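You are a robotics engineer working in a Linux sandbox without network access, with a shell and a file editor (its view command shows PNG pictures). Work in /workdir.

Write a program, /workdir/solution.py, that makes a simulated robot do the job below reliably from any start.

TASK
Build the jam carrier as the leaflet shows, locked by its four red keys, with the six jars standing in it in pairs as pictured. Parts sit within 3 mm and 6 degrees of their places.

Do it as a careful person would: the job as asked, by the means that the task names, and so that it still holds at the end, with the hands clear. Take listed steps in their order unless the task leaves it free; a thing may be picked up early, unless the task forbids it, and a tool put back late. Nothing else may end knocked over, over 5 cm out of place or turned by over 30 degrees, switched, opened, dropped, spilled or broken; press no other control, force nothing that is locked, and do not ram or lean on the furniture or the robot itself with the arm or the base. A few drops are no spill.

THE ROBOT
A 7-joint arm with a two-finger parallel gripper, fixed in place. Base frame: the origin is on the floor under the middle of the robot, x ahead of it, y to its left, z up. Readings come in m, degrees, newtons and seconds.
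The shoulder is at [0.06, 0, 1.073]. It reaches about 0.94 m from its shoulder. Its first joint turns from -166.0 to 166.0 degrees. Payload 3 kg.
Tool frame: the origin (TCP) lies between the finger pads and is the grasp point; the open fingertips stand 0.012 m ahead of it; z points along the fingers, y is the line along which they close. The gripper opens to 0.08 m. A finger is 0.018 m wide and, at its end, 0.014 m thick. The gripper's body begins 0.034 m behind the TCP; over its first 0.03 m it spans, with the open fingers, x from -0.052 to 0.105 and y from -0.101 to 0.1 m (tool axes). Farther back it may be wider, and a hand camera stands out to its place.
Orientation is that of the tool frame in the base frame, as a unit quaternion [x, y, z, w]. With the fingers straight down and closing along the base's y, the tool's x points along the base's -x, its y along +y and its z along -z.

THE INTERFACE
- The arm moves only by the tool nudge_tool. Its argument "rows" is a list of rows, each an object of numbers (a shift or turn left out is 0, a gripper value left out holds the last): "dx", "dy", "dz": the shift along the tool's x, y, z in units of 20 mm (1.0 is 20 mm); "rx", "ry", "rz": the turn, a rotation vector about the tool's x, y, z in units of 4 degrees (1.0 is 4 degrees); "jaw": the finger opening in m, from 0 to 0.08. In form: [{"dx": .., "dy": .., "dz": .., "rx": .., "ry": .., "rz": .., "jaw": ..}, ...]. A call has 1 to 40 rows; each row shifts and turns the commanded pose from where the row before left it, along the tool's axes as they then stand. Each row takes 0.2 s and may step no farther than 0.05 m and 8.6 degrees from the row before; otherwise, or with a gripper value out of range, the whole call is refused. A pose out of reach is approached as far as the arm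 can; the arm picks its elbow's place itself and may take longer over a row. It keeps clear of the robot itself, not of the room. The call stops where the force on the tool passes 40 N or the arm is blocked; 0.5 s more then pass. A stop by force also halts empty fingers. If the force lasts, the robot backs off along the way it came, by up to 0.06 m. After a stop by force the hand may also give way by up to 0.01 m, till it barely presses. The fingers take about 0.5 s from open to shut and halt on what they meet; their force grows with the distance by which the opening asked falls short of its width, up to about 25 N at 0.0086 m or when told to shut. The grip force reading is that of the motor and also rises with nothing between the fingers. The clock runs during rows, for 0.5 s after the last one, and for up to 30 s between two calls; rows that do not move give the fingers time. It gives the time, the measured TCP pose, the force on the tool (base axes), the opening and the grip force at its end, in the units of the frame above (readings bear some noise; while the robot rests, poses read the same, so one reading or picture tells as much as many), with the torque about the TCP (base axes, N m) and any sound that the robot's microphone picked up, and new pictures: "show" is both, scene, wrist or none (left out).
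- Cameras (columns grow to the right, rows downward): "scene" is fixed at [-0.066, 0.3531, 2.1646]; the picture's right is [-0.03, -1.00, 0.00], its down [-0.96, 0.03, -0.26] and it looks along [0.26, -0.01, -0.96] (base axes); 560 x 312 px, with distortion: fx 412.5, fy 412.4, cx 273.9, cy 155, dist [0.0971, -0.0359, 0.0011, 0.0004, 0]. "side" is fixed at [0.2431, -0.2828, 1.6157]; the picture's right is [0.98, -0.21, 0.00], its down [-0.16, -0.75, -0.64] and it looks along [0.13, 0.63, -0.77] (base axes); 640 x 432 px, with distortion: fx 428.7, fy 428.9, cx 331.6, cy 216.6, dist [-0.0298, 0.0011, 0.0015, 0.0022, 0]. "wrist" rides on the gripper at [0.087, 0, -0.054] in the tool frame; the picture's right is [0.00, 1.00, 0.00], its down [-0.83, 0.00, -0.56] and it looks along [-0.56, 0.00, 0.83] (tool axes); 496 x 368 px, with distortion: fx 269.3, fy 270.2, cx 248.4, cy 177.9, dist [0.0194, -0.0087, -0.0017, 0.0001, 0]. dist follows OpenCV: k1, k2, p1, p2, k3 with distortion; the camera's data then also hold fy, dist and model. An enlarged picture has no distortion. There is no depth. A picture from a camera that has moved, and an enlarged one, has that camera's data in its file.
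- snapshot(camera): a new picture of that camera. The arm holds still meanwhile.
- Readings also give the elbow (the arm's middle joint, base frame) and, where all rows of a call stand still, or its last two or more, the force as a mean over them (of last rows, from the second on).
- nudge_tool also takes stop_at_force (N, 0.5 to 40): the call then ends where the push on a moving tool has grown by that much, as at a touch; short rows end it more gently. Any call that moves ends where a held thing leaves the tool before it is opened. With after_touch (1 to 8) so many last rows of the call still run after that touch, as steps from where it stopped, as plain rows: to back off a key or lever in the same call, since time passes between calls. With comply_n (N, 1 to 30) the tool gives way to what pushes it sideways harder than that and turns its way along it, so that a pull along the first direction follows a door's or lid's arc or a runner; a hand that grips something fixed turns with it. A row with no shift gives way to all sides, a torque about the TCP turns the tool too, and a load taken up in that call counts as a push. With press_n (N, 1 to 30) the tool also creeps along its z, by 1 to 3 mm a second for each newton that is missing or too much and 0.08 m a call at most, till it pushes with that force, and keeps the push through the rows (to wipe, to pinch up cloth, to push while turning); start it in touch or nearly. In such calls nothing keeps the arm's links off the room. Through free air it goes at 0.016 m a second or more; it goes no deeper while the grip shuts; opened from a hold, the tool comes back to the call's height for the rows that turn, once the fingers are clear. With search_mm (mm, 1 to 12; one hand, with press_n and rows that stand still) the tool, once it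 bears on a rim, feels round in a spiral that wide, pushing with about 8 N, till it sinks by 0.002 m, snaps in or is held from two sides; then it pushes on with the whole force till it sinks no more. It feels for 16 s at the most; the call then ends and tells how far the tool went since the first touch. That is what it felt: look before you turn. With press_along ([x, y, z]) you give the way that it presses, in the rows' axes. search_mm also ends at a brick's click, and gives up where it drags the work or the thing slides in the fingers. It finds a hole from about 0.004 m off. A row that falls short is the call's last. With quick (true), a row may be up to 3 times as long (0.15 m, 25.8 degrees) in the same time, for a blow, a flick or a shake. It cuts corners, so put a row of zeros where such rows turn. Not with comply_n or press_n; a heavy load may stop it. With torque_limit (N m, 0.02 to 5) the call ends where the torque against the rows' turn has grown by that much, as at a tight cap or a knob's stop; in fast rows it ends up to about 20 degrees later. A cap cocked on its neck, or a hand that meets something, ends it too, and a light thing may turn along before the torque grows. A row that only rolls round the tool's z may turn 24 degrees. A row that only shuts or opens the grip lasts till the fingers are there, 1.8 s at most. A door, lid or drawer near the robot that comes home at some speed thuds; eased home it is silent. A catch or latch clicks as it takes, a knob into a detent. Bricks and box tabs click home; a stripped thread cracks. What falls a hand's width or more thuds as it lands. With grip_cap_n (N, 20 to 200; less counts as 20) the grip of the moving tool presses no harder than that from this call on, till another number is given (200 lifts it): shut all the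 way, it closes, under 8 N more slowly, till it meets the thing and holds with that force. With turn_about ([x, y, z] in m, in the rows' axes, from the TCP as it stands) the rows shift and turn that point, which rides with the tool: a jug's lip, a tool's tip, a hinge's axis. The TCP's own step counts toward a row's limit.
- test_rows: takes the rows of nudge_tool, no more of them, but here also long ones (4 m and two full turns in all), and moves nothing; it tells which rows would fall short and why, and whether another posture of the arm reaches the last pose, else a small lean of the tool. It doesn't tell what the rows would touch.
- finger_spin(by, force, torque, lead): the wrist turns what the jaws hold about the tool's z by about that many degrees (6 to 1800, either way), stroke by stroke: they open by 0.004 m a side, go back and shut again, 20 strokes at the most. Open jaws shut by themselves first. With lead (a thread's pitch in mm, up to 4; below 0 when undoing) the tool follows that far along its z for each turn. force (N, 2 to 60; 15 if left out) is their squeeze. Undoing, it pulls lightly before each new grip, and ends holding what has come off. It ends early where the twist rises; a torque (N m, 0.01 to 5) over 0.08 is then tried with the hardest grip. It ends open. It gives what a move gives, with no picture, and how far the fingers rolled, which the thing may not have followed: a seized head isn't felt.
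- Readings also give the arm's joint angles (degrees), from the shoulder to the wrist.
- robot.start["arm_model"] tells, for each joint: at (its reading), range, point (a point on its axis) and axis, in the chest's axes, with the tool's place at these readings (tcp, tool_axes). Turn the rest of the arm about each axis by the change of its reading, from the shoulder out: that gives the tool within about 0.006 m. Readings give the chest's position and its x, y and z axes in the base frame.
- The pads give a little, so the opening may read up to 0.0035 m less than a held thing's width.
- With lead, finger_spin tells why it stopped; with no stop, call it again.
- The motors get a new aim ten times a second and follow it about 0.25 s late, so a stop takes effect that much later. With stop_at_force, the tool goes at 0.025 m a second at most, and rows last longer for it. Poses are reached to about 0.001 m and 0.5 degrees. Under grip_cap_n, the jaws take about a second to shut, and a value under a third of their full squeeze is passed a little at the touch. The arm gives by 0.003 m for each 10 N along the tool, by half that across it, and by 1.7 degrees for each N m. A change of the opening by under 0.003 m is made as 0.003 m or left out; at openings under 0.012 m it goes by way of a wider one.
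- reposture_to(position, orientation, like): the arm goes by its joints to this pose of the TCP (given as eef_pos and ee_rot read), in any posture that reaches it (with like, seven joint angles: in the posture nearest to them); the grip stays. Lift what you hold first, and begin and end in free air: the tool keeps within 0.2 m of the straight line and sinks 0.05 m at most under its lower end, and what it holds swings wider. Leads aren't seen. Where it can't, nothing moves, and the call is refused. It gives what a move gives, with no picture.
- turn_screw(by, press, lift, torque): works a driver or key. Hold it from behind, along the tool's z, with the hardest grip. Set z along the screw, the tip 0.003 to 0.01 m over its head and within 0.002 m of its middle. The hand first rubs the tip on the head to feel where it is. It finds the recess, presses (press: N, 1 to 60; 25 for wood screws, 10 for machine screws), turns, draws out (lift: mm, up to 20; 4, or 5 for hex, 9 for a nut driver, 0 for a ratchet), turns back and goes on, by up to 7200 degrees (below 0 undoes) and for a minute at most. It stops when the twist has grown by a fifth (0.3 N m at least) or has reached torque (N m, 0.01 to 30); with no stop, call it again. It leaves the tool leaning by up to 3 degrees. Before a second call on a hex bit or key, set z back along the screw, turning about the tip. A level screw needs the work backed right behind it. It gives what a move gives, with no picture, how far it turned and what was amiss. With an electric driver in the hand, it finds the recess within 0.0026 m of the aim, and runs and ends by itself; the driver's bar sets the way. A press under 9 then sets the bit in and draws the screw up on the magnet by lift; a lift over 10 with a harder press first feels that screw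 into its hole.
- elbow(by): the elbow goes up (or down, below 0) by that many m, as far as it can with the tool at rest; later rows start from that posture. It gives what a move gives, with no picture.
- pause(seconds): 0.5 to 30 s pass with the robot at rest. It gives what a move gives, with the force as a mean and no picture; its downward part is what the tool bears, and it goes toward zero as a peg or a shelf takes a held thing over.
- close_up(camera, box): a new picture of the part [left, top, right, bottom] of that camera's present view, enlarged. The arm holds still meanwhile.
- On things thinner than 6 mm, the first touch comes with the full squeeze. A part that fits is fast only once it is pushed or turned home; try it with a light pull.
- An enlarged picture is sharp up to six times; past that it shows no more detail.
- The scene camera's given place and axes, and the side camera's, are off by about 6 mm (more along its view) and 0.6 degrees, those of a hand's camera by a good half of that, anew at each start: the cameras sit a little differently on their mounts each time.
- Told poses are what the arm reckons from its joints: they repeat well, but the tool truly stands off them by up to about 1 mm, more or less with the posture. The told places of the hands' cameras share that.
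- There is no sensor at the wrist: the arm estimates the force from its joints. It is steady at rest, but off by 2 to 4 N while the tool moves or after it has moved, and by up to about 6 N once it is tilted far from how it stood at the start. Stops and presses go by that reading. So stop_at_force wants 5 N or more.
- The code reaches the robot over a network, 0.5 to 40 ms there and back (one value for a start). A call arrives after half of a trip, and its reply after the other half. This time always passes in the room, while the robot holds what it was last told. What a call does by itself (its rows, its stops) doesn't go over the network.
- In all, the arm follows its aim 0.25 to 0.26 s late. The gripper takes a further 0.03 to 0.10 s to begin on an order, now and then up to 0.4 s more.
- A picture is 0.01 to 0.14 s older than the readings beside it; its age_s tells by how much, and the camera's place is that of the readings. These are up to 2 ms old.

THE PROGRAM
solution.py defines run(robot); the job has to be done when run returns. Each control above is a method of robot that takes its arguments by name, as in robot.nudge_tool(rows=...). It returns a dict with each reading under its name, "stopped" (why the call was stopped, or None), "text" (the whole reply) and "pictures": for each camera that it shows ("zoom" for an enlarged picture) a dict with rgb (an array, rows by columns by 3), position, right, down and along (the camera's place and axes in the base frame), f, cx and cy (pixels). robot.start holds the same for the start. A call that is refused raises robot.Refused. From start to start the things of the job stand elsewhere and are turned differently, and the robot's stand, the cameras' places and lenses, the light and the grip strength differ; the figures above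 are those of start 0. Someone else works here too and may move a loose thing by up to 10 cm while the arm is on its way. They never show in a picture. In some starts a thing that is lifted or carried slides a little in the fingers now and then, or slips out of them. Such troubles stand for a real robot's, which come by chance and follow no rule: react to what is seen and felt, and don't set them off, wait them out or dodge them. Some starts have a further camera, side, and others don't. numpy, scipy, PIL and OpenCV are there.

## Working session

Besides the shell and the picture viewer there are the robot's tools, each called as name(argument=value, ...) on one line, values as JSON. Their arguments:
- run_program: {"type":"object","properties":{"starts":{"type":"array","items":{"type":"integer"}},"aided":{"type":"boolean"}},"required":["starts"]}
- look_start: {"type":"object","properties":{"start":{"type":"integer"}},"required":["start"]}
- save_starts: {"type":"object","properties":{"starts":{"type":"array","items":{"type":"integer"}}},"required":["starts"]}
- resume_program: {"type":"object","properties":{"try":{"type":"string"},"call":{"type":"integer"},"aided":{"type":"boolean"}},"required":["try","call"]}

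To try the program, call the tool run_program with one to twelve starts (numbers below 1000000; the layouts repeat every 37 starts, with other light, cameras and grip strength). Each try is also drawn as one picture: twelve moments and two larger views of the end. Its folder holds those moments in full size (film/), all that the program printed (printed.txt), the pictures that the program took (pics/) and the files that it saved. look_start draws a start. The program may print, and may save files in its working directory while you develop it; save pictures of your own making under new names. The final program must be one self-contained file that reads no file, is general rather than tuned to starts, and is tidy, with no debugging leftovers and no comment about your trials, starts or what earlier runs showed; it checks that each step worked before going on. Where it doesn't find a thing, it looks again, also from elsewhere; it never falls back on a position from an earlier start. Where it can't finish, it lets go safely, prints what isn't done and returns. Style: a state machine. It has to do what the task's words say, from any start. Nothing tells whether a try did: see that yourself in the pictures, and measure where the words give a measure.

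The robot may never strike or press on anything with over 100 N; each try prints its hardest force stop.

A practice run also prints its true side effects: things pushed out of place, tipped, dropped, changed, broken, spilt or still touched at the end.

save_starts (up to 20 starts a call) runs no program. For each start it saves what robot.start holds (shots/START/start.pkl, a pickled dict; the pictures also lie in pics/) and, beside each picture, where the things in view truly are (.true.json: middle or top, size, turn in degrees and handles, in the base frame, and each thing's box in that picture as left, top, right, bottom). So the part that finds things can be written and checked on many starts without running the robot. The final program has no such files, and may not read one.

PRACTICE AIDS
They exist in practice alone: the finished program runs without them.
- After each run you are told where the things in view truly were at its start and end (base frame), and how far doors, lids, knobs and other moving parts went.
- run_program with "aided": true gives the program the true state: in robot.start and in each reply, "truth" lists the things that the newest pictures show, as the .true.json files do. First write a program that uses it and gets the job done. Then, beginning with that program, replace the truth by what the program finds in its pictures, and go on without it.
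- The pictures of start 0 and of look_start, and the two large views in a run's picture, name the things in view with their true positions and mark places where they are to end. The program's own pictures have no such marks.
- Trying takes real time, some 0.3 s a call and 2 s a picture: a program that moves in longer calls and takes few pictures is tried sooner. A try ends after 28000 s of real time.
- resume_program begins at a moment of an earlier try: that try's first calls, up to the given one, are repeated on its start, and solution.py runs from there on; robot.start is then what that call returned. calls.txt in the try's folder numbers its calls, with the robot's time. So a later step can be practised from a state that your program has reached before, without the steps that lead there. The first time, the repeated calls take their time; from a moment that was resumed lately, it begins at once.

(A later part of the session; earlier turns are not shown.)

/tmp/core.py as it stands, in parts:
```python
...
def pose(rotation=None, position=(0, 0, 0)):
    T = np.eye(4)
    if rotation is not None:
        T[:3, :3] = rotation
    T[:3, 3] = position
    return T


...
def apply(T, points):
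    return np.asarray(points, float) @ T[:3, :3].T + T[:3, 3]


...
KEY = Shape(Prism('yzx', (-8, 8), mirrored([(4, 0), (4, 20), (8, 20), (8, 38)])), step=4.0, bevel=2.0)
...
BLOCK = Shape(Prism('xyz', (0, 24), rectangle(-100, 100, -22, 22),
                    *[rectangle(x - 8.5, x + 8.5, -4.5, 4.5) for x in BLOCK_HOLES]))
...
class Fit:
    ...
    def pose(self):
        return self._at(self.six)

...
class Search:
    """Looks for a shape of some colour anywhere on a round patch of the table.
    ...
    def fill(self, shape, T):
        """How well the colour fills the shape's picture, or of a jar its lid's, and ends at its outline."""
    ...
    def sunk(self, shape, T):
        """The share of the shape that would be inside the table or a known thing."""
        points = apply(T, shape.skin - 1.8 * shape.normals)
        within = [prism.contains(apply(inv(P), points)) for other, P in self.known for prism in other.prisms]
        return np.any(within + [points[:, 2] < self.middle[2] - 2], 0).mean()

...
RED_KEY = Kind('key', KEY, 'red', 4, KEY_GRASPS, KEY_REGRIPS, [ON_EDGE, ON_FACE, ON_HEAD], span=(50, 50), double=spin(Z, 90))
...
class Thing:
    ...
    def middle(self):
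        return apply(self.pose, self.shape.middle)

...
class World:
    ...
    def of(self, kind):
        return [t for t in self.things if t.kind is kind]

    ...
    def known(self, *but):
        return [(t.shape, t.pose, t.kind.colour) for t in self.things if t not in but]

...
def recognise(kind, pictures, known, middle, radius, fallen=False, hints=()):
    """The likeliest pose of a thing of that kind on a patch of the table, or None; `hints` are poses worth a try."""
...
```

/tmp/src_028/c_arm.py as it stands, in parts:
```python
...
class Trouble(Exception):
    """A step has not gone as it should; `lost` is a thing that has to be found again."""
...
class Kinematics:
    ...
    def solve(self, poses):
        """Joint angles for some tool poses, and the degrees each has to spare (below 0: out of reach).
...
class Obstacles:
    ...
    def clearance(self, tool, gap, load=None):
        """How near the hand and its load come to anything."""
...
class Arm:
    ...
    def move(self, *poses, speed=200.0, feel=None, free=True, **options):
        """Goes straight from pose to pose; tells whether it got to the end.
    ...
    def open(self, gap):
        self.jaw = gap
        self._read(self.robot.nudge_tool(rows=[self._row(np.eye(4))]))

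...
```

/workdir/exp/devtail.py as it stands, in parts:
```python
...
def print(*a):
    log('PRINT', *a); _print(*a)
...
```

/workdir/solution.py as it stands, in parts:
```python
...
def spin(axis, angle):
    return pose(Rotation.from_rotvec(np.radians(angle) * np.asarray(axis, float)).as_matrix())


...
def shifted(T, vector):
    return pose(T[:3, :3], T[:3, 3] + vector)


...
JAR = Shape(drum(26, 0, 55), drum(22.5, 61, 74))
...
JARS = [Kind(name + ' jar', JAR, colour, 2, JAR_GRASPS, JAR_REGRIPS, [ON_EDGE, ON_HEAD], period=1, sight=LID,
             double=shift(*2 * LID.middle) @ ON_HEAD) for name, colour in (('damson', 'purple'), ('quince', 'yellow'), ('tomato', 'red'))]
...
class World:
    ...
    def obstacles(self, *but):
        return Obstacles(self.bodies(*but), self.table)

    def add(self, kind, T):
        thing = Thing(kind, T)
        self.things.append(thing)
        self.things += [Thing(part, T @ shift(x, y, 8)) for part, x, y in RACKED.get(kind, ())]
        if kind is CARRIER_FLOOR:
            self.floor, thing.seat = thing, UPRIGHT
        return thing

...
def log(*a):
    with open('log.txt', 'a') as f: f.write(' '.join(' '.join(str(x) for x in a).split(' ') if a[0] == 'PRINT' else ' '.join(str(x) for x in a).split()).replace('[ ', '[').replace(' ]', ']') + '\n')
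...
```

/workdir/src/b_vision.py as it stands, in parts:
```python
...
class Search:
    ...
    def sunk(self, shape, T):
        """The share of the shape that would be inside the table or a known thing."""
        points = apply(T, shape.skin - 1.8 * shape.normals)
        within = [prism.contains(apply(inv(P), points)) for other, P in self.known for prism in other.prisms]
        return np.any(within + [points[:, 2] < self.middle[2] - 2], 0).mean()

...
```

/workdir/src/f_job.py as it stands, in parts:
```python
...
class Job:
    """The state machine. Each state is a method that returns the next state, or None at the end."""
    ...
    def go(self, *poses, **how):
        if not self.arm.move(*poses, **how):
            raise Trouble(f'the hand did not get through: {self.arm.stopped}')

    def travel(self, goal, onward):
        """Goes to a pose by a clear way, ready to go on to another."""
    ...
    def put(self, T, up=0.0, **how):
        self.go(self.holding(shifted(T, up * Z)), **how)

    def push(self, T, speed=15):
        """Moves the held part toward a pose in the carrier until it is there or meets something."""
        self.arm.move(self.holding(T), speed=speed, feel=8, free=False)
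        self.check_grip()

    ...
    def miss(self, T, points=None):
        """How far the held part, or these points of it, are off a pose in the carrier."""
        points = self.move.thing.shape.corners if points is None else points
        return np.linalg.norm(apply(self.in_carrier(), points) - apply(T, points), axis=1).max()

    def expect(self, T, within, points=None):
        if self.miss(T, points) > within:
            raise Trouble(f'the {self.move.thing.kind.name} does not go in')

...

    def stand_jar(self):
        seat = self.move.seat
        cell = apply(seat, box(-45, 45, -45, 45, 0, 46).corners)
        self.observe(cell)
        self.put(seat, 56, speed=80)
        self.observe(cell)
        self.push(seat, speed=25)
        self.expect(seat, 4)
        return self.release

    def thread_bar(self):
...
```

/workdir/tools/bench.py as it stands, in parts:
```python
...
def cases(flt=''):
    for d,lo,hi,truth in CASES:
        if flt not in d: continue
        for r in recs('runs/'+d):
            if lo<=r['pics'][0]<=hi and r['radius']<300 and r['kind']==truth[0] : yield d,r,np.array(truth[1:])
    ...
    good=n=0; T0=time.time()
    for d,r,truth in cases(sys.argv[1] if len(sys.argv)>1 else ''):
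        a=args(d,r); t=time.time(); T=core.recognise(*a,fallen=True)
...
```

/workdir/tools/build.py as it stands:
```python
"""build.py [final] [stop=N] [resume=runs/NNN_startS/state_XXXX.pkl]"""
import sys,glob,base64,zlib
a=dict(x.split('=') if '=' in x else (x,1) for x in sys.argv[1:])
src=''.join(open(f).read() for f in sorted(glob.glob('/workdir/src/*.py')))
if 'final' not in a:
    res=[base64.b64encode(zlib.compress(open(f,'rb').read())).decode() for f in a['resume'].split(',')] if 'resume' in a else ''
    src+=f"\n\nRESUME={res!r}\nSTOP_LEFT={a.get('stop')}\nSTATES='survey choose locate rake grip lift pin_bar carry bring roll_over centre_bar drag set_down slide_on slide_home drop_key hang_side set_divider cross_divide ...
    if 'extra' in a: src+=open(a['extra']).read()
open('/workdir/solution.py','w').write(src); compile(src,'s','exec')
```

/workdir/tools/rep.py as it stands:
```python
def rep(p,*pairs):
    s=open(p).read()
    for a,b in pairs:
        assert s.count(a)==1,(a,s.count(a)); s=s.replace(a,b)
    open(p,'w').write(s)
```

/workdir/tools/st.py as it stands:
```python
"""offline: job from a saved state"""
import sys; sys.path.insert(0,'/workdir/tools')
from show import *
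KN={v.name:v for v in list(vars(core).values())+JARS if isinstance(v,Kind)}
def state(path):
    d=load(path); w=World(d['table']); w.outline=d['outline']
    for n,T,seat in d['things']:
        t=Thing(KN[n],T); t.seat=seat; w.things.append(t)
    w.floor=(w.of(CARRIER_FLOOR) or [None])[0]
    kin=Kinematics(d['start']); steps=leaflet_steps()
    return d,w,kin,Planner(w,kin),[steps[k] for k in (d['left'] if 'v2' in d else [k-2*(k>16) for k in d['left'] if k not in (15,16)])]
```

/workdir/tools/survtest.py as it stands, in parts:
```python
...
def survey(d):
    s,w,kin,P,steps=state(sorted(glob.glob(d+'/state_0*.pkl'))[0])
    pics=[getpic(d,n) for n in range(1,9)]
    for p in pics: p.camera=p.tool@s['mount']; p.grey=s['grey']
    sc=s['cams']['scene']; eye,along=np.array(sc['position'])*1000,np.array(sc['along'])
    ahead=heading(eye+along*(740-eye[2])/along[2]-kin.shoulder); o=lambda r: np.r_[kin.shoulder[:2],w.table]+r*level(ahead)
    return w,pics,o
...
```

```bash
sleep 200; sort /tmp/o0 /tmp/o1
```

```text
runs/025_start9 48s jars 56.8 ['quince jar 122', 'tomato jar 80', 'tomato jar 134']
runs/019_start0 93s []
runs/019_start1 126s ['leaflet 68']
runs/019_start12 80s ['damson 6']
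runs/019_start17 68s []
runs/019_start4 57s []
runs/019_start6 70s []
runs/019_start9 53s []
runs/021_start12 43s []
runs/021_start13 64s []
runs/021_start17 48s []
runs/021_start19 61s []
runs/021_start2 48s []
runs/021_start4 55s []
runs/021_start5 60s []
runs/022_start10 61s []
runs/022_start11 61s []
runs/022_start14 59s []
runs/022_start15 50s []
runs/022_start3 59s []
runs/022_start7 55s []
runs/022_start8 44s []
runs/023_start10 55s []
runs/023_start11 59s []
runs/023_start14 50s []
runs/023_start15 45s []
runs/023_start16 55s []
runs/023_start7 47s []
runs/023_start8 43s []
runs/025_start1 77s []
runs/025_start18 59s []
runs/025_start2 54s []
runs/025_start4 78s []
runs/025_start5 61s []
runs/025_start6 71s []
runs/025_start9 57s []
runs/028_start0 66s []
runs/028_start12 43s jars 55.5 ['quince jar 83', 'tomato jar 110', 'tomato jar 136']
runs/028_start12 46s []
runs/028_start13 64s []
runs/028_start17 42s []
runs/028_start17 43s jars 59.8 ['quince jar 101', 'tomato jar 97', 'tomato jar 160']
runs/028_start3 52s []
runs/028_start6 58s jars 54.4 ['quince jar 109', 'tomato jar 112', 'tomato jar 102']
runs/028_start6 63s []
runs/028_start9 51s ['key NONE', 'key 77']
```

```bash
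cd /workdir && cat > /tmp/s4.py <<'E'
import sys; sys.path.insert(0,'/workdir/tools')
from survtest import *
_f=Search.fit; LOG=[]
def f2(self,*a):
    x=_f(self,*a); x.fill=self.fill(a[0],x.pose); x.sunk=self.sunk(a[0],x.pose); LOG.append(x); return x
Search.fit=f2
for d in sys.argv[1:]:
  w,pics,o=survey(d); keys=w.of(RED_KEY); known=w.known(*keys)
  print([ (k.middle.round().tolist(),k.stance) for k in keys])
  for k in range(4):
    LOG.clear(); T=recognise(RED_KEY,pics,known,o(600),650)
    for x in sorted(LOG,key=lambda x:-x.merit)[:2]: print('   ',k,apply(x.pose,KEY.middle).round(),x.pose[2,:3].round(),'m %.2f sup %.2f n %d fill %.2f sunk %.2f'%(x.merit,x.support,x.seen,x.fill,x.sunk))
    if T is not None: known.append((KEY,T,'red'))
E
OMP_NUM_THREADS=1 python /tmp/s4.py runs/028_start9 runs/028_start6
```

```text
[([400.0, 242.0, 761.0], 0), ([613.0, 48.0, 760.0], 0), ([571.0, 180.0, 759.0], 0), ([494.0, 190.0, 764.0], 0)]
    0 [401. 242. 759.] [ 0. -0.  1.] m 0.85 sup 0.75 n 79 fill 0.95 sunk 0.00
    0 [401. 242. 759.] [0. 0. 1.] m 0.85 sup 0.74 n 78 fill 0.95 sunk 0.00
    1 [613.  48. 759.] [-0.  0.  1.] m 0.82 sup 0.72 n 49 fill 0.92 sunk 0.00
    1 [613.  48. 759.] [-0.  0.  1.] m 0.82 sup 0.70 n 49 fill 0.93 sunk 0.00
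    2 [571. 181. 759.] [0. 0. 1.] m 0.79 sup 0.67 n 40 fill 0.91 sunk 0.00
    2 [571. 180. 759.] [-0. -0.  1.] m 0.76 sup 0.60 n 42 fill 0.91 sunk 0.00
    3 [496. 190. 759.] [0. 0. 1.] m 0.45 sup 0.48 n 27 fill 0.93 sunk 0.13
    3 [496. 190. 759.] [0. 0. 1.] m 0.45 sup 0.45 n 27 fill 0.93 sunk 0.12
[([485.0, 224.0, 760.0], 0), ([643.0, 105.0, 759.0], 0), ([398.0, 246.0, 763.0], 0), ([448.0, 131.0, 763.0], 0)]
    0 [485. 223. 759.] [-0. -0.  1.] m 0.83 sup 0.71 n 60 fill 0.95 sunk 0.00
    0 [485. 223. 759.] [-0.  0.  1.] m 0.75 sup 0.58 n 58 fill 0.91 sunk 0.00
    1 [642. 104. 759.] [-0. -0.  1.] m 0.83 sup 0.74 n 50 fill 0.93 sunk 0.00
    1 [642. 104. 759.] [0. 0. 1.] m 0.83 sup 0.73 n 50 fill 0.93 sunk 0.00
    2 [400. 246. 760.] [-0.  0.  1.] m 0.74 sup 0.57 n 58 fill 0.90 sunk 0.00
    2 [399. 246. 760.] [-0.  0.  1.] m 0.73 sup 0.56 n 59 fill 0.91 sunk 0.00
    3 [449. 129. 759.] [0. 0. 1.] m 0.50 sup 0.57 n 25 fill 0.93 sunk 0.12
    3 [449. 129. 759.] [0. 0. 1.] m 0.50 sup 0.55 n 24 fill 0.93 sunk 0.12
```

```bash
cd /workdir && cat > /tmp/e.py <<'E'
import sys; sys.path.insert(0,'/workdir/tools')
from rep import rep
rep('src/b_vision.py',
("""inside the table or a known thing.\"\"\"""","""inside the table or a known thing, but for the block that keys stand in.\"\"\""""),
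("for other, P in self.known for prism in other.prisms]","for other, P in self.known if other is not BLOCK for prism in other.prisms]"))
rep('tools/bench.py',("    for d,r,truth in cases(sys.argv[1] if len(sys.argv)>1 else ''):","    for d,r,truth in list(cases(sys.argv[1] if len(sys.argv)>1 else ''))[int(sys.argv[2]) if len(sys.argv)>2 else 0::2 if len(sys.argv)>2 else 1]:"))
E
python /tmp/e.py; export OMP_NUM_THREADS=1; python tools/bench.py 0 0 > /tmp/b0 2>&1 & python tools/bench.py 0 1 > /tmp/b1 2>&1; wait; cat /tmp/b0 /tmp/b1 | awk '{v=$(NF-1); if (v=="None" || v+0>3.5) print}'; tail -qn1 /tmp/b0 /tmp/b1
```

```text
021_start13 [39, 40] R 25 off 0 -> 51.4 2.3s
29 of 30 310s
021_start12 [74, 75] R 200 off 37 -> 114.7 8.8s
28 of 29 343s
29 of 30 310s
28 of 29 343s
```

```bash
cd /workdir && grep -E "021_start1[23]" exp/cases.txt; cat exp/x_drop.py; sed -n 75,300p src/e_plan.py
```

```text
 ('021_start12',39,42,('end',289.5,686.3,787)),
 ('021_start12',46,84,('end',308,718,783)),
 ('021_start13',37,40,('end',533.1,428,770.3)),


# ---- development only: let go of things at random to test the recoveries
DROP = dict(key=0.5, jar=0.3, bar=0.5)
_inj = dict(rng=None, done=set())
def _lose(job, poses):
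    arm = job.arm; arm.jaw = min(job.move.width + 9, 80)
    arm.move(*poses); arm.open(arm.jaw); arm.open(0)
    log('   INJECT', job.move.thing.kind.name, 'lowest %.0f' % (apply(arm.tool @ job.held, job.move.thing.shape.corners)[:, 2].min() - job.world.table), 'in carrier', apply(job.in_carrier(), job.move.thing.shape.middle), 'gap %.1f' % arm.gap)
    raise Trouble('let go on purpose')
_lift0, _bring0 = Job.lift, Job.bring
def _lift1(self):
    if _inj['rng'] is None: _inj['rng'] = np.random.default_rng(int(abs(self.arm.mount[:3, 3]).sum() * 1000) + SEED)
    rng, m = _inj['rng'], self.move; key = (len(self.steps), m.thing.kind.name); _inj['at'] = None
    p = [v for k, v in DROP.items() if k in m.thing.kind.name]
    if m.step and key not in _inj['done']:
        _inj['done'].add(key)
        if p and rng.random() < p[0]:
            if rng.random() < 0.25:
                self.go(shifted(self.arm.aim, rng.uniform(5, 25) * Z), speed=60); _lose(self, [shifted(self.arm.aim, 15 * Z)])
            _inj['at'] = rng.uniform(0.1, 0.95)
    return _lift0(self)
def _bring1(self):
    at, _inj['at'] = _inj.get('at'), None
    if at is None: return _bring0(self)
    arm = self.arm
    def follow(sweep, goal):
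        del arm.follow
        k = max(int(at * (len(sweep) - 1)), 1); T = arm.kinematics.forward(sweep)[0]
        Arm.follow(arm, sweep[:k + 1], T[k])
        _lose(self, list(T[min(k + 1, len(sweep) - 1):][:3]))
    arm.follow = follow
    return _bring0(self)
Job.lift, Job.bring = _lift1, _bring1
SEED = 0
        self.site, self.room, self.lane, self.stuck = None, ROOM, [], []

    def costs(self, tools, gaps, obstacles, rises=(0, 15, 40, 70, HOVER), least=0.8, back=0):
        """For each pose of the tool, what it costs to come down to it, the last `back` along the fingers; infinite where it can't."""
        q, spare = self.kinematics.solve(tools)
        spare = np.minimum(spare, self.kinematics.leading_to([shifted(T @ shift(0, 0, -back), rises[-1] * Z) for T in tools], q)[1])
        joints, gaps = self.kinematics.forward(q)[1], np.broadcast_to(gaps, len(tools))
        costs = np.full(len(tools), np.inf)
        for k in np.flatnonzero(spare > 2):
            room = obstacles.arm_clearance(joints[k])
            for behind, rise in [(behind, 0) for behind in range(0, back, 15)] + [(back, rise) for rise in rises]:
                if room > least:
                    room = min(room, obstacles.clearance(shifted(tools[k] @ shift(0, 0, -behind), rise * Z), gaps[k]))
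            if room > least:
                costs[k] = max(8 - room, 0) ** 2 / 8 + max(14 - spare[k], 0) ** 2 / 40 + max(abs(q[k, 4]) - 70, 0) / 40
        return costs

    def narrow(self, holds, poses, obstacles, choice, room=np.inf, backs=(0, 30)):
        """The holds that work on a part at one of the poses, the cheapest first, each with its access noted as `choice`."""
        found = []
        for back in backs:
            if holds:
                gaps = [hold.width + min(room, hold.room) for hold in holds for _ in poses]
                costs = self.costs([T @ hold.pose for hold in holds for T in poses], gaps, obstacles, back=back).reshape(len(holds), -1)
                found += [hold._replace(cost=hold.cost + cost.min() + back / 15, **{choice: Access(cost.argmin(), back)})
                          for hold, cost in zip(holds, costs) if cost.min() < np.inf]
                holds = [hold for hold, cost in zip(holds, costs) if cost.min() == np.inf]
        return sorted(found, key=lambda hold: hold.cost)

    def picks(self, holds, kind, T, obstacles):
        return self.narrow(holds, [T @ turn for turn in kind.turns], obstacles, 'pick')

    def next_move(self, step, may_drag):
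        """What to do next toward a step: clear the site, drag the floor there, regrip the part or build it in."""
        world = self.world
        self.site, hold = self.best_site() if may_drag else (world.floor.pose, None)
        path = [] if hold is None else self.drag_path(self.site)
        self.lane = [apply(T, FLOOR.cloud[::5]) for T in path]
        for thing in self.movable():
            points = apply(thing.pose, thing.shape.cloud)
            in_lane = any(intrusion(points, T, FLOOR_ROOM).max() > 0 for T in path[1:])
            hemmed = may_drag and intrusion(apply(thing.pose, thing.kind.reach), self.site, CARRIER_ROOM).max() > 0
            in_way = in_lane or intrusion(points, self.site, step.room[:1]).max() > 8
            if in_way or hemmed or intrusion(points, self.site, step.room).max() > (0 if may_drag else 8):
                for self.room in [step.room] + [step.room[:1]] * bool(in_way):
                    move = self.aside(thing) or self.make_room(thing)
                    if move:
                        return move
                if in_way and may_drag and thing not in self.stuck:
                    self.stuck.append(thing)
                    return self.next_move(step, may_drag)
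                self.room = FLOOR_ROOM
                move = self.aside(thing) if in_lane else in_way and self.rake(thing)
                if move or in_lane:
                    return move
        self.room = step.room
        if hold is not None:
            return Move(world.floor, hold, self.site, 'drag')
        if step.method in BAR_SHOVES:
            return self.shove(step)
        loose = [t for t in world.of(step.kind) if t.seat is None]
        strays = [t for t in loose if t.stance or intrusion(t.middle, world.floor.pose, CARRIER_ROOM) > -10]
        return (self.build(step, strays) if 0 < len(strays) < len(loose) else None) or self.build(step, loose)

    def movable(self):
        return [t for t in self.world.things if t.kind in MOVABLE and t.seat is None]

    def shove(self, step):
        """A move that takes the bar as it hangs in the carrier, to slide it along."""
        bar, hold, options = self.world.bar, BAR_SHOVES[step.method], []
        for seat, entry in step.goals:
            turn = np.argmin([apart(bar.seat @ turn, seat)[1] for turn in bar.kind.turns])
            if step is CENTRE_BAR or (inv(seat) @ bar.seat)[0, 3] < 0:
                cost = self.costs([bar.pose @ bar.kind.turns[turn] @ hold.pose], hold.width + hold.room, self.world.obstacles())
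                options.append((cost[0], Move(bar, hold._replace(pick=Access(turn)), entry, step.method, step, seat)))
        return min(options, key=lambda option: option[0])[1]

    def build(self, step, loose):
        """A move that builds one of these things in, or else brings one nearer to that."""
        world, kind = self.world, step.kind
        entries = [world.floor.pose @ entry for _, entry in step.goals]
        arrivals = self.narrow(kind.grasps, entries, world.obstacles(*loose), 'drop', room=4, backs=(0,))
        options = [(hold.cost + np.linalg.norm(thing.middle - self.kinematics.shoulder) / 100, thing, hold)
                   for thing in loose for hold in self.picks(arrivals, kind, thing.pose, world.obstacles())[:1]]
        if options:
            _, thing, hold = min(options, key=lambda option: option[0])
            seat, entry = step.goals[hold.drop.number]
            return Move(thing, hold, entry, step.method, step, seat)
        loose.sort(key=lambda t: t.stance)
        for attempt, thing in itertools.product((self.aside, self.make_room, self.rake), loose if arrivals else ()):
            move = attempt(thing, arrivals)
            if move:
                return move
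        return None

    def grid(self, pitch):
        """Places on the table within easy reach."""
        span = np.arange(-760, 761, pitch)
        places = np.array([(x, y, 0) for x in span for y in span if 330 < np.hypot(x, y) < 750], float)
        places += np.r_[self.kinematics.shoulder[:2], self.world.table]
        return places[self.world.inside(places, TABLE_MARGIN) > 0]

    def spots(self, thing, rest, avoid):
        """Poses on free parts of the table, outside the room of the site, the roomiest first."""
        world = self.world
        others = np.vstack([apply(T, shape.cloud[::3]) for shape, T in world.bodies(thing)] + self.lane + list(avoid))
        tree = cKDTree(others[:, :2])
        places = self.grid(25)
        places = places[tree.query(places[:, :2])[0] > 25]
        centred = shift(*-apply(rest, thing.shape.middle)[:2]) @ rest
        outline = apply(centred, thing.shape.cloud[::9])
        needed, ranked = self.room if thing.kind in MOVABLE else FLOOR_ROOM, []
        for yaw in range(0, 1 if thing.kind in JARS and rest is UPRIGHT else 360, 30):
            points = apply(spin(Z, yaw), outline) + places[:, None]
            room = tree.query(points[..., :2])[0].min(1)
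            reach = apply(spin(Z, yaw) @ centred, thing.kind.reach) + places[:, None]
            depth = np.maximum(intrusion(points, self.site, needed).max(1), intrusion(reach, self.site, CARRIER_ROOM).max(1))
            free = (room > 14) & (depth < -8) & (world.inside(points, TABLE_MARGIN).min(1) > -10)
            cost = 0.05 * np.linalg.norm(places - thing.middle, axis=1) - np.minimum(room, 90)
            ranked += [(cost[k], shift(*places[k]) @ spin(Z, yaw) @ centred) for k in np.flatnonzero(free)]
        return [(T, None) for _, T in sorted(ranked, key=lambda spot: spot[0])][:300]

    def slots(self, thing, rest):
        """Free poses in the racks, each with its slot: a snug one for an upright plate, a wide one for a plate leaning on end."""
        world, thickness = self.world, 2 * thing.shape.high[1]
        centred = shift(*-apply(rest, thing.shape.middle)[:2]) @ rest
        length = apply(centred, thing.shape.corners)[:, 0].max()
        tree = cKDTree(world.obstacles(thing, *world.of(RACK_OF_SIDES), *world.of(RACK_OF_ENDS)).points)
        options = []
        for slot in SLOTS:
            (half, _, top), play = slot.rack.shape.high, slot.width - thickness
            for sense in ([0] * int(play == 1)) if rest is UPRIGHT else [1, -1] * int(slot.width > 8):
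                leaning = slot._replace(rack=world.of(slot.rack)[0], lean=sense * np.degrees(np.arctan(play / (top - 8))))
                for share, turn in itertools.product((0, 0.5, -0.5, 0.9, -0.9), BOTH_WAYS):
                    T = leant(leaning) @ leaning.rack.pose @ shift(share * (half - length), slot.y, 8) @ turn @ centred
                    far = np.linalg.norm((T[:3, 3] - self.kinematics.shoulder)[:2])
                    if tree.query(apply(T, thing.shape.cloud[::3]))[0].min() > 10:
                        options.append((abs(share) - min(play, 3) + max(far - 700, 0) / 60, T, leaning))
        return [(T, slot) for _, T, slot in sorted(options, key=lambda option: option[0])]

    def aside(self, thing, onward=None, avoid=(), ignoring=()):
        """A move that takes a thing from where it is and parks it."""
        picks = self.picks(thing.kind.grasps + thing.kind.regrips, thing.kind, thing.pose, self.world.obstacles(*ignoring))
        return self.park(thing, picks, onward, avoid, ignoring)

    def park(self, thing, holds, onward=None, avoid=(), ignoring=()):
        """A move that puts a thing down in the handiest rest that one of the holds allows.

        With `onward`, it goes where one of those holds can take it or, if it is not yet upright, where it can be turned further.
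        """
        def suiting(rests, choice):
            return [hold for hold in choice if any(bare.clearance(rest @ turn @ hold.pose, hold.width + 10) > 0.9
                                                   for rest in rests for turn in BOTH_WAYS)]

        kind = thing.kind
        others, bare = self.world.bodies(thing, *ignoring), Obstacles([], -8 * (kind in PLATES))
        for number, rest in enumerate(kind.rests[:thing.stance + 1]):
            slotted, fitting = kind in PLATES and number < 2, suiting([rest], holds)
            following = suiting(kind.rests[:number], suiting([rest], kind.regrips))[:12] if number else (onward or [])[:8]
            if onward and number == thing.stance and self.picks(following, kind, thing.pose, self.world.obstacles(*ignoring)):
                break
            for spot, slot in (self.slots(thing, rest) if slotted else self.spots(thing, rest, avoid)) if fitting else ():
                obstacles = Obstacles(others + [(thing.shape, spot)], self.world.table)
                for hold in self.narrow(fitting[:12], [spot @ T for T in kind.turns], obstacles, 'drop', room=10)[:1]:
                    entry = spot @ kind.turns[hold.drop.number]
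                    if slot and self.costs([leant(slot, -1) @ entry @ hold.pose], hold.width, Obstacles(others, self.world.table)) == np.inf:
                        continue
                    if not (onward and following) or self.picks(following, kind, spot, obstacles):
                        return Move(thing, hold, entry, 'slot_in' if slot else 'set_down', slot=slot)
        return None

    def make_room(self, thing, onward=None):
        """A move that takes away something that keeps the hand from this thing."""
        near = sorted((t for t in self.movable() if t is not thing),
                      key=lambda t: np.linalg.norm(apply(t.pose, t.shape.cloud) - thing.middle, axis=1).min())[:4]
        ring = np.array([thing.middle + r * level(a) for r in (50, 100) for a in range(0, 360, 20)])
        for group in [g for size in (1, 2, 3) for g in itertools.combinations(near, size)]:
            for blocker in group if self.aside(thing, onward, ignoring=group) else ():
                move = self.aside(blocker, avoid=[ring])
                if move:
                    return move
        return None

    def rake(self, thing, onward=None):
        """A move that draws a thing into the open, with the shut fingers pressed on it; it must be low or lie flat."""
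        world, kind, shape = self.world, thing.kind, thing.shape
        upward = shape.normals @ thing.pose[2, :3] > 0.85
        normal = shape.normals[upward.argmax()]
        if kind in JARS or not upward.any() or np.ptp(shape.corners @ normal) > (40 if kind is RED_KEY and thing.stance else 21):
            return None
        inward = cKDTree(shape.rim[:, :3]).query(shape.skin)[0] * upward
        face = shape.skin[inward > min(inward.max() - 1, 5)]
        touches = [face[np.linalg.norm(face - shape.middle - share * size, axis=1).argmin()]
                   for size in np.diag(shape.high - shape.low) for share in (0, 0.2, -0.2, 0.4, -0.4)]
        holds = [Hold(np.linalg.norm(touch - thing.middle) / 15 + (touch - thing.middle)[2] / 3 + abs(lean) / 30,
                      inv(thing.pose) @ shift(*touch) @ spin(Z, yaw) @ grasp(0, tip_depth(lean) + 6, lean), 0, 0)
                 for touch in apply(thing.pose, np.unique(touches, axis=0))
                 for yaw in range(0, 360, 30) for lean in (0, 25, -25, 45, -45)]
        holds = self.narrow(holds, [thing.pose], world.obstacles(), 'pick')[:40]
        flat = resting(shape, pose(Rotation.align_vectors([Z], [thing.pose[:3, :3] @ normal])[0].as_matrix() @ thing.pose[:3, :3]))
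        flat = shifted(flat, (thing.middle - apply(flat, shape.middle)) * (1, 1, 0) + world.table * Z)
        others, moves = world.obstacles(thing), []

        def passes(hold, way):
            tools = [shifted(thing.pose @ hold.pose, share * way - 4 * Z) for share in np.linspace(0, 1, 8)]
            low = shifted(tools[-1], (world.table + 19 - tools[-1][2, 3]) * Z)
            return min(others.clearance(T, 0) for T in tools) > 1 and self.costs([low], 0, others) < np.inf

        for way in self.outlets(thing, others) if holds else ():
            for hold in itertools.islice((hold for hold in holds if passes(hold, way)), 1):
                moves.append(Move(thing, hold, shifted(flat, way), 'rake'))
                obstacles = Obstacles(world.bodies(thing) + [(shape, moves[-1].entry)], world.table)
                if self.picks(kind.grasps + kind.regrips, kind, moves[-1].entry, obstacles):
                    return moves[-1]
        return moves[0] if moves else None

    def outlets(self, thing, others):
        """Straight ways along which a thing can slide to where there is more room, the best first."""
        def room(way):
            return min(tall.query((thing.middle + way)[:2])[0], 140) + min(every.query(points + way)[0].min(), 25)

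        def rubbing(way):
            return (every.query(points + way, distance_upper_bound=2.5)[0] < np.inf).sum()

        points, every = apply(thing.pose, thing.shape.cloud[::2]) + 3.5 * Z, cKDTree(others.points)
        tall = cKDTree(others.points[others.points[:, 2] > self.world.table + 35, :2])
```

```bash
cd /workdir && ls runs/028_start0 | grep -v -E "^p[0-9]{3}.pkl|^state_"; ls tools exp; cat runs/028_start0/printed.txt | head; grep -h "RESULT short" runs/02[358]*/log.txt | awk '{print $(NF-4)}' | tr -d ']' | tr '\n' ' '
```

```text
calls.txt
film
film.png
fits.pkl
log.txt
pics
printed.txt
recs.pkl
solution.py
exp:
W.pkl
cases.txt
devtail.py
e1.py
e2.py
e3.py
e4.py
e5.py
e6.py
lib0.py
mounts.pkl
x_drift.py
x_drop.py
x_key.py

tools:
bench.py
brief.sh
build.py
chain.py
dev.py
mont.py
plantest.py
platex.py
rect.py
rectest.py
rep.py
show.py
st.py
survtest.py
tr.sh
steps left 0 troubles 4
-0.1 -0.3 -0.3 -0. 0.4 -0. 0. 0. 0.1 0.2 0.2 0. -0.1 -0.3 -0.3 -0.2 0.2 -0.1 0.2 -0.2 -0.1 0. 0. 0. 0.1 0.2 -0.2 0.4 -0.1 0. -0.2 -0.5 0.1 -0.1 -0.5 -0.1 0.1 -0.1 -0. 0.2 0.2 0.1 0.3 0.1 -0.1 -0. -0.2 -0.1 -0. 0.1 -0. -0. -0. 
```

```bash
cd /workdir && cat > /tmp/e.py <<'E'
import sys; sys.path.insert(0,'/workdir/tools')
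from rep import rep
rep('src/f_job.py',
("""    def stand_jar(self):
        seat = self.move.seat
""","""    def stand_jar(self):
        \"\"\"Lowers a jar into its cell. The short dividers can swivel, so it feels its way past them and sets them square.\"\"\"
        seat = self.move.seat
"""),
("""        self.push(seat, speed=25)
        self.expect(seat, 4)
        return self.release
""","""        for aside in (0, 3, -3):
            self.put(shifted(seat, aside * X), 45, speed=25, free=False)
            self.push(shifted(seat, aside * X + 4 * Z), speed=25)
            if self.miss(shifted(seat, aside * X + 4 * Z)) < 5:
                break
        self.expect(shifted(seat, aside * X + 4 * Z), 5)
        strokes = [shifted(seat, x * X + 4 * Z) for x in (2, -2, 0) if abs(seat[0, 3] + x) < 62]
        self.go(*map(self.holding, strokes), speed=10, free=False)
        self.push(seat)
        self.expect(seat, 4)
        return self.release
"""))
E
python /tmp/e.py; cat > exp/x_tip.py <<'E'


# ---- development only: tip jars over to test the recoveries
_inj = dict(rng=None, done=set())
_carry0 = Job.carry
def _carry1(self):
    if _inj['rng'] is None: _inj['rng'] = np.random.default_rng(int(abs(self.arm.mount[:3, 3]).sum() * 1000))
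    rng, m, arm = _inj['rng'], self.move, self.arm; key = len(self.steps)
    if m.step and m.thing.kind in JARS and key not in _inj['done']:
        _inj['done'].add(key)
        if rng.random() < 0.5:
            obs = self.world.obstacles(m.thing); load = (JAR, self.held)
            for k in range(200):
                T = shifted(arm.aim, rng.uniform(25, 60) * Z + rng.normal(size=3) * (25, 25, 0)) @ spin(Z, rng.uniform(-40, 40)) @ spin(Y, rng.choice([-1, 1]) * rng.uniform(40, 55))
                if self.arm.kinematics.solve([T])[1][0] > 10 and obs.clearance(T, 80, load) > 8:
                    self.go(shifted(arm.aim, 50 * Z)); self.travel(T, T); arm.open(70); arm.open(0)
                    log('   INJECT', m.thing.kind.name, 'tipped'); raise Trouble('let go on purpose')
    return _carry0(self)
_carry1.__name__ = 'carry'
Job.carry = _carry1
E
sed -n '/def move/,/def wipe/p' src/c_arm.py; python tools/build.py extra=exp/x_tip.py && python -c "import runpy; runpy.run_path('solution.py')"
```

```text
    def move(self, *poses, speed=200.0, feel=None, free=True, **options):
        """Goes straight from pose to pose; tells whether it got to the end.

        With `feel` it stops at a push of so many newtons. `free` says that nothing should bear on the tool.
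        """
        path = [self.aim]
        for goal in poses:
            start = path[-1]
            distance, angle = apart(start, goal)
            count = int(max(distance / speed, angle / min(38.0, 0.5 * speed + 3)) * 5) + 1
            path += [between(start, goal, (k + 1) / count) for k in range(count)]
        if feel:
            options.update(stop_at_force=float(feel))
        for first in range(0, len(path) - 1, 40):
            part = path[first:first + 41]
            self._read(self.robot.nudge_tool(rows=[self._row(inv(a) @ b) for a, b in zip(part, part[1:])], **options))
            self.aim = part[-1]
            distance, angle = apart(self.aim, self.tool)
            if self.stopped or distance > 12 or angle > 5:
                self.aim, self.drift = self.tool, 0.5
                return False
        if free and poses:
            trust = 1.0 if apart(self.aim, self.tool)[0] > 2.5 else self.drift ** 2 / (self.drift ** 2 + 0.3 ** 2)
            self.aim = between(self.aim, self.tool, trust)
            self.drift = 0.3 if trust == 1.0 else max(self.drift * np.sqrt(1 - trust), 0.13)
        return True

    def wipe(self, way, force):
```

run_program(starts=[38,39,41,42,44,45,47])

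```text
start 38: the program ran to its end; ended at 1519 s after 983 calls; force stops 0; side effects: none; picture: runs/029_start38/film.png
truly, at the start (base frame, m): carrier floor middle [0.364, 0.428, 0.752], turned -38.0 degrees; carrier end middle [0.329, 0.677, 0.827], turned -42.0 degrees; carrier side middle [0.13, 0.69, 0.771], turned -46.0 degrees; short divider middle [0.024, 0.685, 0.766], turned -46.0 degrees; carrier end middle [0.362, 0.715, 0.827], turned -42.0 degrees; carrier side middle [0.159, 0.717, 0.771], turned -46.0 degrees; short divider middle [0.122, 0.583, 0.766], turned -46.0 degrees; long divider middle [0.102, 0.662, 0.769], turned -46.0 degrees; handle bar middle [0.653, 0.523, 0.748], turned -51.0 degrees; wooden key middle [0.504, 0.215, 0.763], turned -50.0 degrees; wooden key middle [0.614, 0.233, 0.759], turned -150.0 degrees; wooden key middle [0.569, 0.139, 0.763], turned -50.0 degrees; wooden key middle [0.602, 0.1, 0.763], turned -50.0 degrees; damson jam jar middle [0.843, 0.406, 0.777], turned 149.0 degrees; damson jam jar middle [0.562, 0.478, 0.777], turned -145.0 degrees; quince jam jar middle [0.762, 0.252, 0.777], turned -162.0 degrees
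truly, at the end (base frame, m): carrier floor middle [0.413, 0.447, 0.752], turned -30.0 degrees; carrier end middle [0.33, 0.495, 0.819], turned 60.0 degrees; carrier side middle [0.445, 0.502, 0.787], turned 150.0 degrees; short divider middle [0.386, 0.463, 0.782], turned 59.0 degrees; carrier end middle [0.495, 0.399, 0.819], turned 60.0 degrees; carrier side middle [0.38, 0.391, 0.787], turned -30.0 degrees; short divider middle [0.439, 0.432, 0.782], turned 59.0 degrees; long divider middle [0.412, 0.447, 0.779], turned -30.0 degrees; handle bar middle [0.413, 0.447, 0.875], turned -30.0 degrees; wooden key middle [0.319, 0.502, 0.882], turned 150.0 degrees; wooden key middle [0.318, 0.502, 0.763], turned -30.0 degrees; wooden key middle [0.507, 0.391, 0.763], turned -30.0 degrees; wooden key middle [0.507, 0.392, 0.882], turned 150.0 degrees; damson jam jar middle [0.377, 0.506, 0.801], turned -62.0 degrees; damson jam jar middle [0.343, 0.452, 0.801], turned -108.0 degrees; quince jam jar middle [0.431, 0.475, 0.801], turned -81.0 degrees
steps left 0 troubles 7

start 39: the program ran to its end; ended at 1307 s after 895 calls; force stops 0; side effects: none; picture: runs/029_start39/film.png
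truly, at the start (base frame, m): carrier floor middle [0.511, -0.33, 0.752], turned -57.0 degrees; carrier end middle [0.715, -0.249, 0.827], turned -124.0 degrees; carrier side middle [0.645, -0.079, 0.771], turned -140.0 degrees; short divider middle [0.649, 0.027, 0.766], turned -140.0 degrees; carrier end middle [0.756, -0.278, 0.827], turned -124.0 degrees; carrier side middle [0.671, -0.11, 0.771], turned -140.0 degrees; short divider middle [0.539, -0.063, 0.766], turned -140.0 degrees; long divider middle [0.62, -0.049, 0.769], turned -140.0 degrees; handle bar middle [0.285, -0.278, 0.748], turned -141.0 degrees; wooden key middle [0.305, -0.487, 0.759], turned -108.0 degrees; wooden key middle [0.277, -0.383, 0.759], turned -158.0 degrees; wooden key middle [0.073, -0.484, 0.759], turned 61.0 degrees; wooden key middle [0.127, -0.573, 0.748], turned 76.0 degrees; damson jam jar middle [0.419, -0.662, 0.777], turned 123.0 degrees; damson jam jar middle [0.382, -0.409, 0.777], turned -57.0 degrees; quince jam jar middle [0.264, -0.669, 0.777], turned -104.0 degrees
truly, at the end (base frame, m): carrier floor middle [0.54, -0.44, 0.752], turned -117.0 degrees; carrier end middle [0.496, -0.525, 0.819], turned 153.0 degrees; carrier side middle [0.483, -0.411, 0.787], turned -117.0 degrees; short divider middle [0.526, -0.468, 0.782], turned -28.0 degrees; carrier end middle [0.583, -0.356, 0.82], turned 153.0 degrees; carrier side middle [0.597, -0.469, 0.787], turned 63.0 degrees; short divider middle [0.553, -0.414, 0.782], turned -27.0 degrees; long divider middle [0.54, -0.441, 0.779], turned 63.0 degrees; handle bar middle [0.54, -0.441, 0.876], turned 63.0 degrees; wooden key middle [0.589, -0.344, 0.883], turned 63.0 degrees; wooden key middle [0.49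, -0.538, 0.882], turned -118.0 degrees; wooden key middle [0.59, -0.343, 0.763], turned -117.0 degrees; wooden key middle [0.49, -0.537, 0.763], turned -117.0 degrees; damson jam jar middle [0.483, -0.48, 0.801], turned -132.0 degrees; damson jam jar middle [0.539, -0.51, 0.801], turned -140.0 degrees; quince jam jar middle [0.511, -0.424, 0.801], turned 80.0 degrees
steps left 0 troubles 2

start 41: the program ran to its end; ended at 1116 s after 785 calls; force stops 0; side effects: none; picture: runs/029_start41/film.png
truly, at the start (base frame, m): carrier floor middle [0.534, 0.508, 0.752], turned 133.0 degrees; carrier end middle [0.354, 0.66, 0.827], turned -45.0 degrees; carrier side middle [0.198, 0.614, 0.771], turned -50.0 degrees; short divider middle [0.092, 0.616, 0.766], turned -50.0 degrees; carrier end middle [0.39, 0.695, 0.827], turned -45.0 degrees; carrier side middle [0.229, 0.64, 0.771], turned -50.0 degrees; short divider middle [0.183, 0.508, 0.766], turned -50.0 degrees; long divider middle [0.168, 0.588, 0.769], turned -50.0 degrees; handle bar middle [0.409, 0.352, 0.748], turned -174.0 degrees; wooden key middle [0.467, 0.245, 0.759], turned -59.0 degrees; wooden key middle [0.51, 0.111, 0.759], turned 58.0 degrees; wooden key middle [0.514, 0.072, 0.759], turned -83.0 degrees; wooden key middle [0.687, 0.106, 0.759], turned -137.0 degrees; damson jam jar middle [0.723, 0.219, 0.777], turned -94.0 degrees; damson jam jar middle [0.574, 0.279, 0.777], turned -133.0 degrees; quince jam jar middle [0.696, 0.019, 0.777], turned -35.0 degrees
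truly, at the end (base frame, m): carrier floor middle [0.655, 0.366, 0.752], turned 124.0 degrees; carrier end middle [0.708, 0.287, 0.819], turned 34.0 degrees; carrier side middle [0.198, 0.614, 0.771], turned -50.0 degrees; short divider middle [0.092, 0.616, 0.766], turned -50.0 degrees; carrier end middle [0.602, 0.445, 0.819], turned -146.0 degrees; carrier side middle [0.229, 0.64, 0.771], turned -50.0 degrees; short divider middle [0.183, 0.508, 0.766], turned -50.0 degrees; long divider middle [0.168, 0.588, 0.769], turned -50.0 degrees; handle bar middle [0.409, 0.352, 0.748], turned -174.0 degrees; wooden key middle [0.467, 0.245, 0.759], turned -59.0 degrees; wooden key middle [0.51, 0.111, 0.759], turned 58.0 degrees; wooden key middle [0.45, 0.49, 0.759], turned 30.0 degrees; wooden key middle [0.687, 0.106, 0.759], turned -137.0 degrees; damson jam jar middle [0.324, 0.44, 0.777], turned 34.0 degrees; damson jam jar middle [0.8, 0.113, 0.777], turned -164.0 degrees; quince jam jar middle [0.696, 0.019, 0.777], turned -35.0 degrees
Stopped because moving things about leads nowhere. Not done: key, key, side, side, long divider, short divider, short divider, quince jar, quince jar, damson jar, damson jar, tomato jar, tomato jar, key, key, bar
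steps left 15 troubles 3

start 42: the program ran to its end; ended at 1594 s after 754 calls; force stops 0; side effects: none; picture: runs/029_start42/film.png
truly, at the start (base frame, m): carrier floor middle [0.44, 0.484, 0.752], turned 136.0 degrees; carrier end middle [0.254, 0.722, 0.827], turned -32.0 degrees; carrier side middle [0.109, 0.682, 0.771], turned -40.0 degrees; short divider middle [0.003, 0.666, 0.766], turned -40.0 degrees; carrier end middle [0.28, 0.765, 0.827], turned -32.0 degrees; carrier side middle [0.135, 0.712, 0.771], turned -40.0 degrees; short divider middle [0.113, 0.575, 0.766], turned -40.0 degrees; long divider middle [0.084, 0.651, 0.769], turned -40.0 degrees; handle bar middle [0.279, 0.374, 0.748], turned -44.0 degrees; wooden key middle [0.556, 0.263, 0.759], turned 126.0 degrees; wooden key middle [0.391, 0.266, 0.759], turned 69.0 degrees; wooden key middle [0.496, 0.306, 0.759], turned 53.0 degrees; wooden key middle [0.565, 0.089, 0.763], turned -45.0 degrees; damson jam jar middle [0.679, 0.278, 0.777], turned -80.0 degrees; damson jam jar middle [0.623, 0.342, 0.777], turned 47.0 degrees; quince jam jar middle [0.721, 0.131, 0.777], turned 118.0 degrees
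truly, at the end (base frame, m): carrier floor middle [0.459, 0.499, 0.752], turned 146.0 degrees; carrier end middle [0.539, 0.446, 0.819], turned 56.0 degrees; carrier side middle [0.424, 0.446, 0.787], turned -34.0 degrees; short divider middle [0.485, 0.482, 0.782], turned -124.0 degrees; carrier end middle [0.38, 0.553, 0.819], turned 56.0 degrees; carrier side middle [0.495, 0.553, 0.787], turned 146.0 degrees; short divider middle [0.434, 0.516, 0.782], turned -124.0 degrees; long divider middle [0.46, 0.499, 0.779], turned -34.0 degrees; handle bar middle [0.279, 0.374, 0.748], turned -44.0 degrees; wooden key middle [0.556, 0.263, 0.759], turned 126.0 degrees; wooden key middle [0.55, 0.438, 0.763], turned -33.0 degrees; wooden key middle [0.496, 0.306, 0.759], turned 53.0 degrees; wooden key middle [0.369, 0.56, 0.763], turned 146.0 degrees; damson jam jar middle [0.797, 0.452, 0.766], turned 50.0 degrees; damson jam jar middle [0.529, 0.491, 0.801], turned -72.0 degrees; quince jam jar middle [0.479, 0.528, 0.801], turned -75.0 degrees
Stopped because no way is found to bring the damson jar to its place. Not done: damson jar, tomato jar, tomato jar, key, key, bar
steps left 5 troubles 11

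start 44: the program ran to its end; ended at 1215 s after 838 calls; force stops 0; side effects: none; picture: runs/029_start44/film.png
truly, at the start (base frame, m): carrier floor middle [0.298, 0.382, 0.752], turned 153.0 degrees; carrier end middle [0.178, 0.654, 0.827], turned -33.0 degrees; carrier side middle [0.052, 0.597, 0.771], turned -50.0 degrees; short divider middle [-0.055, 0.599, 0.766], turned -50.0 degrees; carrier end middle [0.206, 0.696, 0.827], turned -33.0 degrees; carrier side middle [0.082, 0.623, 0.771], turned -50.0 degrees; short divider middle [0.037, 0.491, 0.766], turned -50.0 degrees; long divider middle [0.021, 0.571, 0.769], turned -50.0 degrees; handle bar middle [0.175, 0.313, 0.748], turned -47.0 degrees; wooden key middle [0.368, 0.128, 0.759], turned -105.0 degrees; wooden key middle [0.368, 0.207, 0.759], turned 94.0 degrees; wooden key middle [0.449, 0.005, 0.759], turned -124.0 degrees; wooden key middle [0.56, -0.026, 0.759], turned -142.0 degrees; damson jam jar middle [0.625, 0.218, 0.777], turned 132.0 degrees; damson jam jar middle [0.471, 0.231, 0.777], turned 94.0 degrees; quince jam jar middle [0.58, 0.068, 0.777], turned 64.0 degrees
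truly, at the end (base frame, m): carrier floor middle [0.38, 0.399, 0.752], turned 112.0 degrees; carrier end middle [0.344, 0.488, 0.819], turned -158.0 degrees; carrier side middle [0.439, 0.424, 0.787], turned 112.0 degrees; short divider middle [0.368, 0.428, 0.782], turned -158.0 degrees; carrier end middle [0.416, 0.312, 0.82], turned -157.0 degrees; carrier side middle [0.321, 0.375, 0.787], turned -68.0 degrees; short divider middle [0.391, 0.372, 0.782], turned -156.0 degrees; long divider middle [0.38, 0.4, 0.779], turned -67.0 degrees; handle bar middle [0.379, 0.4, 0.876], turned -68.0 degrees; wooden key middle [0.421, 0.299, 0.883], turned -68.0 degrees; wooden key middle [0.422, 0.299, 0.763], turned 113.0 degrees; wooden key middle [0.338, 0.5, 0.763], turned -68.0 degrees; wooden key middle [0.338, 0.501, 0.883], turned -67.0 degrees; damson jam jar middle [0.326, 0.445, 0.801], turned 124.0 degrees; damson jam jar middle [0.385, 0.469, 0.801], turned 177.0 degrees; quince jam jar middle [0.35, 0.389, 0.801], turned -49.0 degrees
steps left 0 troubles 2

start 45: the program ran to its end; ended at 1078 s after 692 calls; force stops 0; side effects: none; picture: runs/029_start45/film.png
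truly, at the start (base frame, m): carrier floor middle [0.457, 0.449, 0.752], turned -139.0 degrees; carrier end middle [0.329, 0.621, 0.827], turned -19.0 degrees; carrier side middle [0.154, 0.579, 0.771], turned -46.0 degrees; short divider middle [0.048, 0.575, 0.766], turned -46.0 degrees; carrier end middle [0.345, 0.668, 0.827], turned -19.0 degrees; carrier side middle [0.183, 0.607, 0.771], turned -46.0 degrees; short divider middle [0.146, 0.472, 0.766], turned -46.0 degrees; long divider middle [0.126, 0.551, 0.769], turned -46.0 degrees; handle bar middle [0.493, 0.328, 0.748], turned 46.0 degrees; wooden key middle [0.401, 0.178, 0.759], turned 12.0 degrees; wooden key middle [0.552, 0.162, 0.759], turned 177.0 degrees; wooden key middle [0.508, 0.04, 0.759], turned -150.0 degrees; wooden key middle [0.636, -0.086, 0.759], turned 95.0 degrees; damson jam jar middle [0.702, 0.181, 0.777], turned -127.0 degrees; damson jam jar middle [0.527, 0.235, 0.777], turned 16.0 degrees; quince jam jar middle [0.732, -0.007, 0.777], turned -133.0 degrees
truly, at the end (base frame, m): carrier floor middle [0.393, 0.385, 0.752], turned -93.0 degrees; carrier end middle [0.398, 0.483, 0.82], turned 177.0 degrees; carrier side middle [0.458, 0.382, 0.787], turned 87.0 degrees; short divider middle [0.396, 0.415, 0.782], turned 177.0 degrees; carrier end middle [0.389, 0.29, 0.82], turned -3.0 degrees; carrier side middle [0.33, 0.389, 0.787], turned -93.0 degrees; short divider middle [0.392, 0.354, 0.782], turned -3.0 degrees; long divider middle [0.394, 0.384, 0.779], turned -93.0 degrees; handle bar middle [0.725, 0.34, 0.748], turned 120.0 degrees; wooden key middle [0.401, 0.178, 0.759], turned 12.0 degrees; wooden key middle [0.552, 0.162, 0.759], turned 177.0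 degrees; wooden key middle [0.399, 0.494, 0.763], turned -93.0 degrees; wooden key middle [0.388, 0.276, 0.763], turned 87.0 degrees; damson jam jar middle [0.702, 0.181, 0.777], turned -127.0 degrees; damson jam jar middle [0.576, 0.341, 0.777], turned 174.0 degrees; quince jam jar middle [0.428, 0.383, 0.801], turned 153.0 degrees
Stopped because the damson jar is not where it was. Not done: damson jar, damson jar, tomato jar, tomato jar, key, key, bar
steps left 6 troubles 9

start 47: the program ran to its end; ended at 905 s after 572 calls; force stops 0; side effects: none; picture: runs/029_start47/film.png
truly, at the start (base frame, m): carrier floor middle [0.44, 0.517, 0.752], turned 78.0 degrees; carrier end middle [0.261, 0.709, 0.827], turned -54.0 degrees; carrier side middle [0.112, 0.642, 0.771], turned -46.0 degrees; short divider middle [0.005, 0.637, 0.766], turned -46.0 degrees; carrier end middle [0.301, 0.738, 0.827], turned -54.0 degrees; carrier side middle [0.141, 0.67, 0.771], turned -46.0 degrees; short divider middle [0.104, 0.535, 0.766], turned -46.0 degrees; long divider middle [0.083, 0.614, 0.769], turned -46.0 degrees; handle bar middle [0.271, 0.388, 0.748], turned -36.0 degrees; wooden key middle [0.575, 0.297, 0.759], turned -164.0 degrees; wooden key middle [0.448, 0.222, 0.763], turned -47.0 degrees; wooden key middle [0.643, 0.219, 0.759], turned -107.0 degrees; wooden key middle [0.637, 0.145, 0.759], turned 73.0 degrees; damson jam jar middle [0.723, 0.44, 0.777], turned 134.0 degrees; damson jam jar middle [0.528, 0.343, 0.777], turned 43.0 degrees; quince jam jar middle [0.75, 0.151, 0.777], turned 87.0 degrees
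truly, at the end (base frame, m): carrier floor middle [0.459, 0.462, 0.752], turned 159.0 degrees; carrier end middle [0.548, 0.428, 0.819], turned 69.0 degrees; carrier side middle [0.116, 0.644, 0.771], turned 135.0 degrees; short divider middle [0.008, 0.639, 0.766], turned -46.0 degrees; carrier end middle [0.37, 0.496, 0.819], turned -111.0 degrees; carrier side middle [0.143, 0.674, 0.771], turned -45.0 degrees; short divider middle [0.106, 0.539, 0.766], turned -45.0 degrees; long divider middle [0.086, 0.617, 0.769], turned -46.0 degrees; handle bar middle [0.271, 0.388, 0.748], turned -36.0 degrees; wooden key middle [0.357, 0.501, 0.763], turned 159.0 degrees; wooden key middle [0.448, 0.222, 0.763], turned -47.0 degrees; wooden key middle [0.643, 0.219, 0.759], turned -107.0 degrees; wooden key middle [0.561, 0.422, 0.763], turned 159.0 degrees; damson jam jar middle [0.723, 0.44, 0.777], turned 134.0 degrees; damson jam jar middle [0.75, 0.264, 0.777], turned 91.0 degrees; quince jam jar middle [0.75, 0.151, 0.777], turned 87.0 degrees
Stopped because the side does not go in. Not done: side, side, long divider, short divider, short divider, quince jar, quince jar, damson jar, damson jar, tomato jar, tomato jar, key, key, bar
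steps left 13 troubles 9
```

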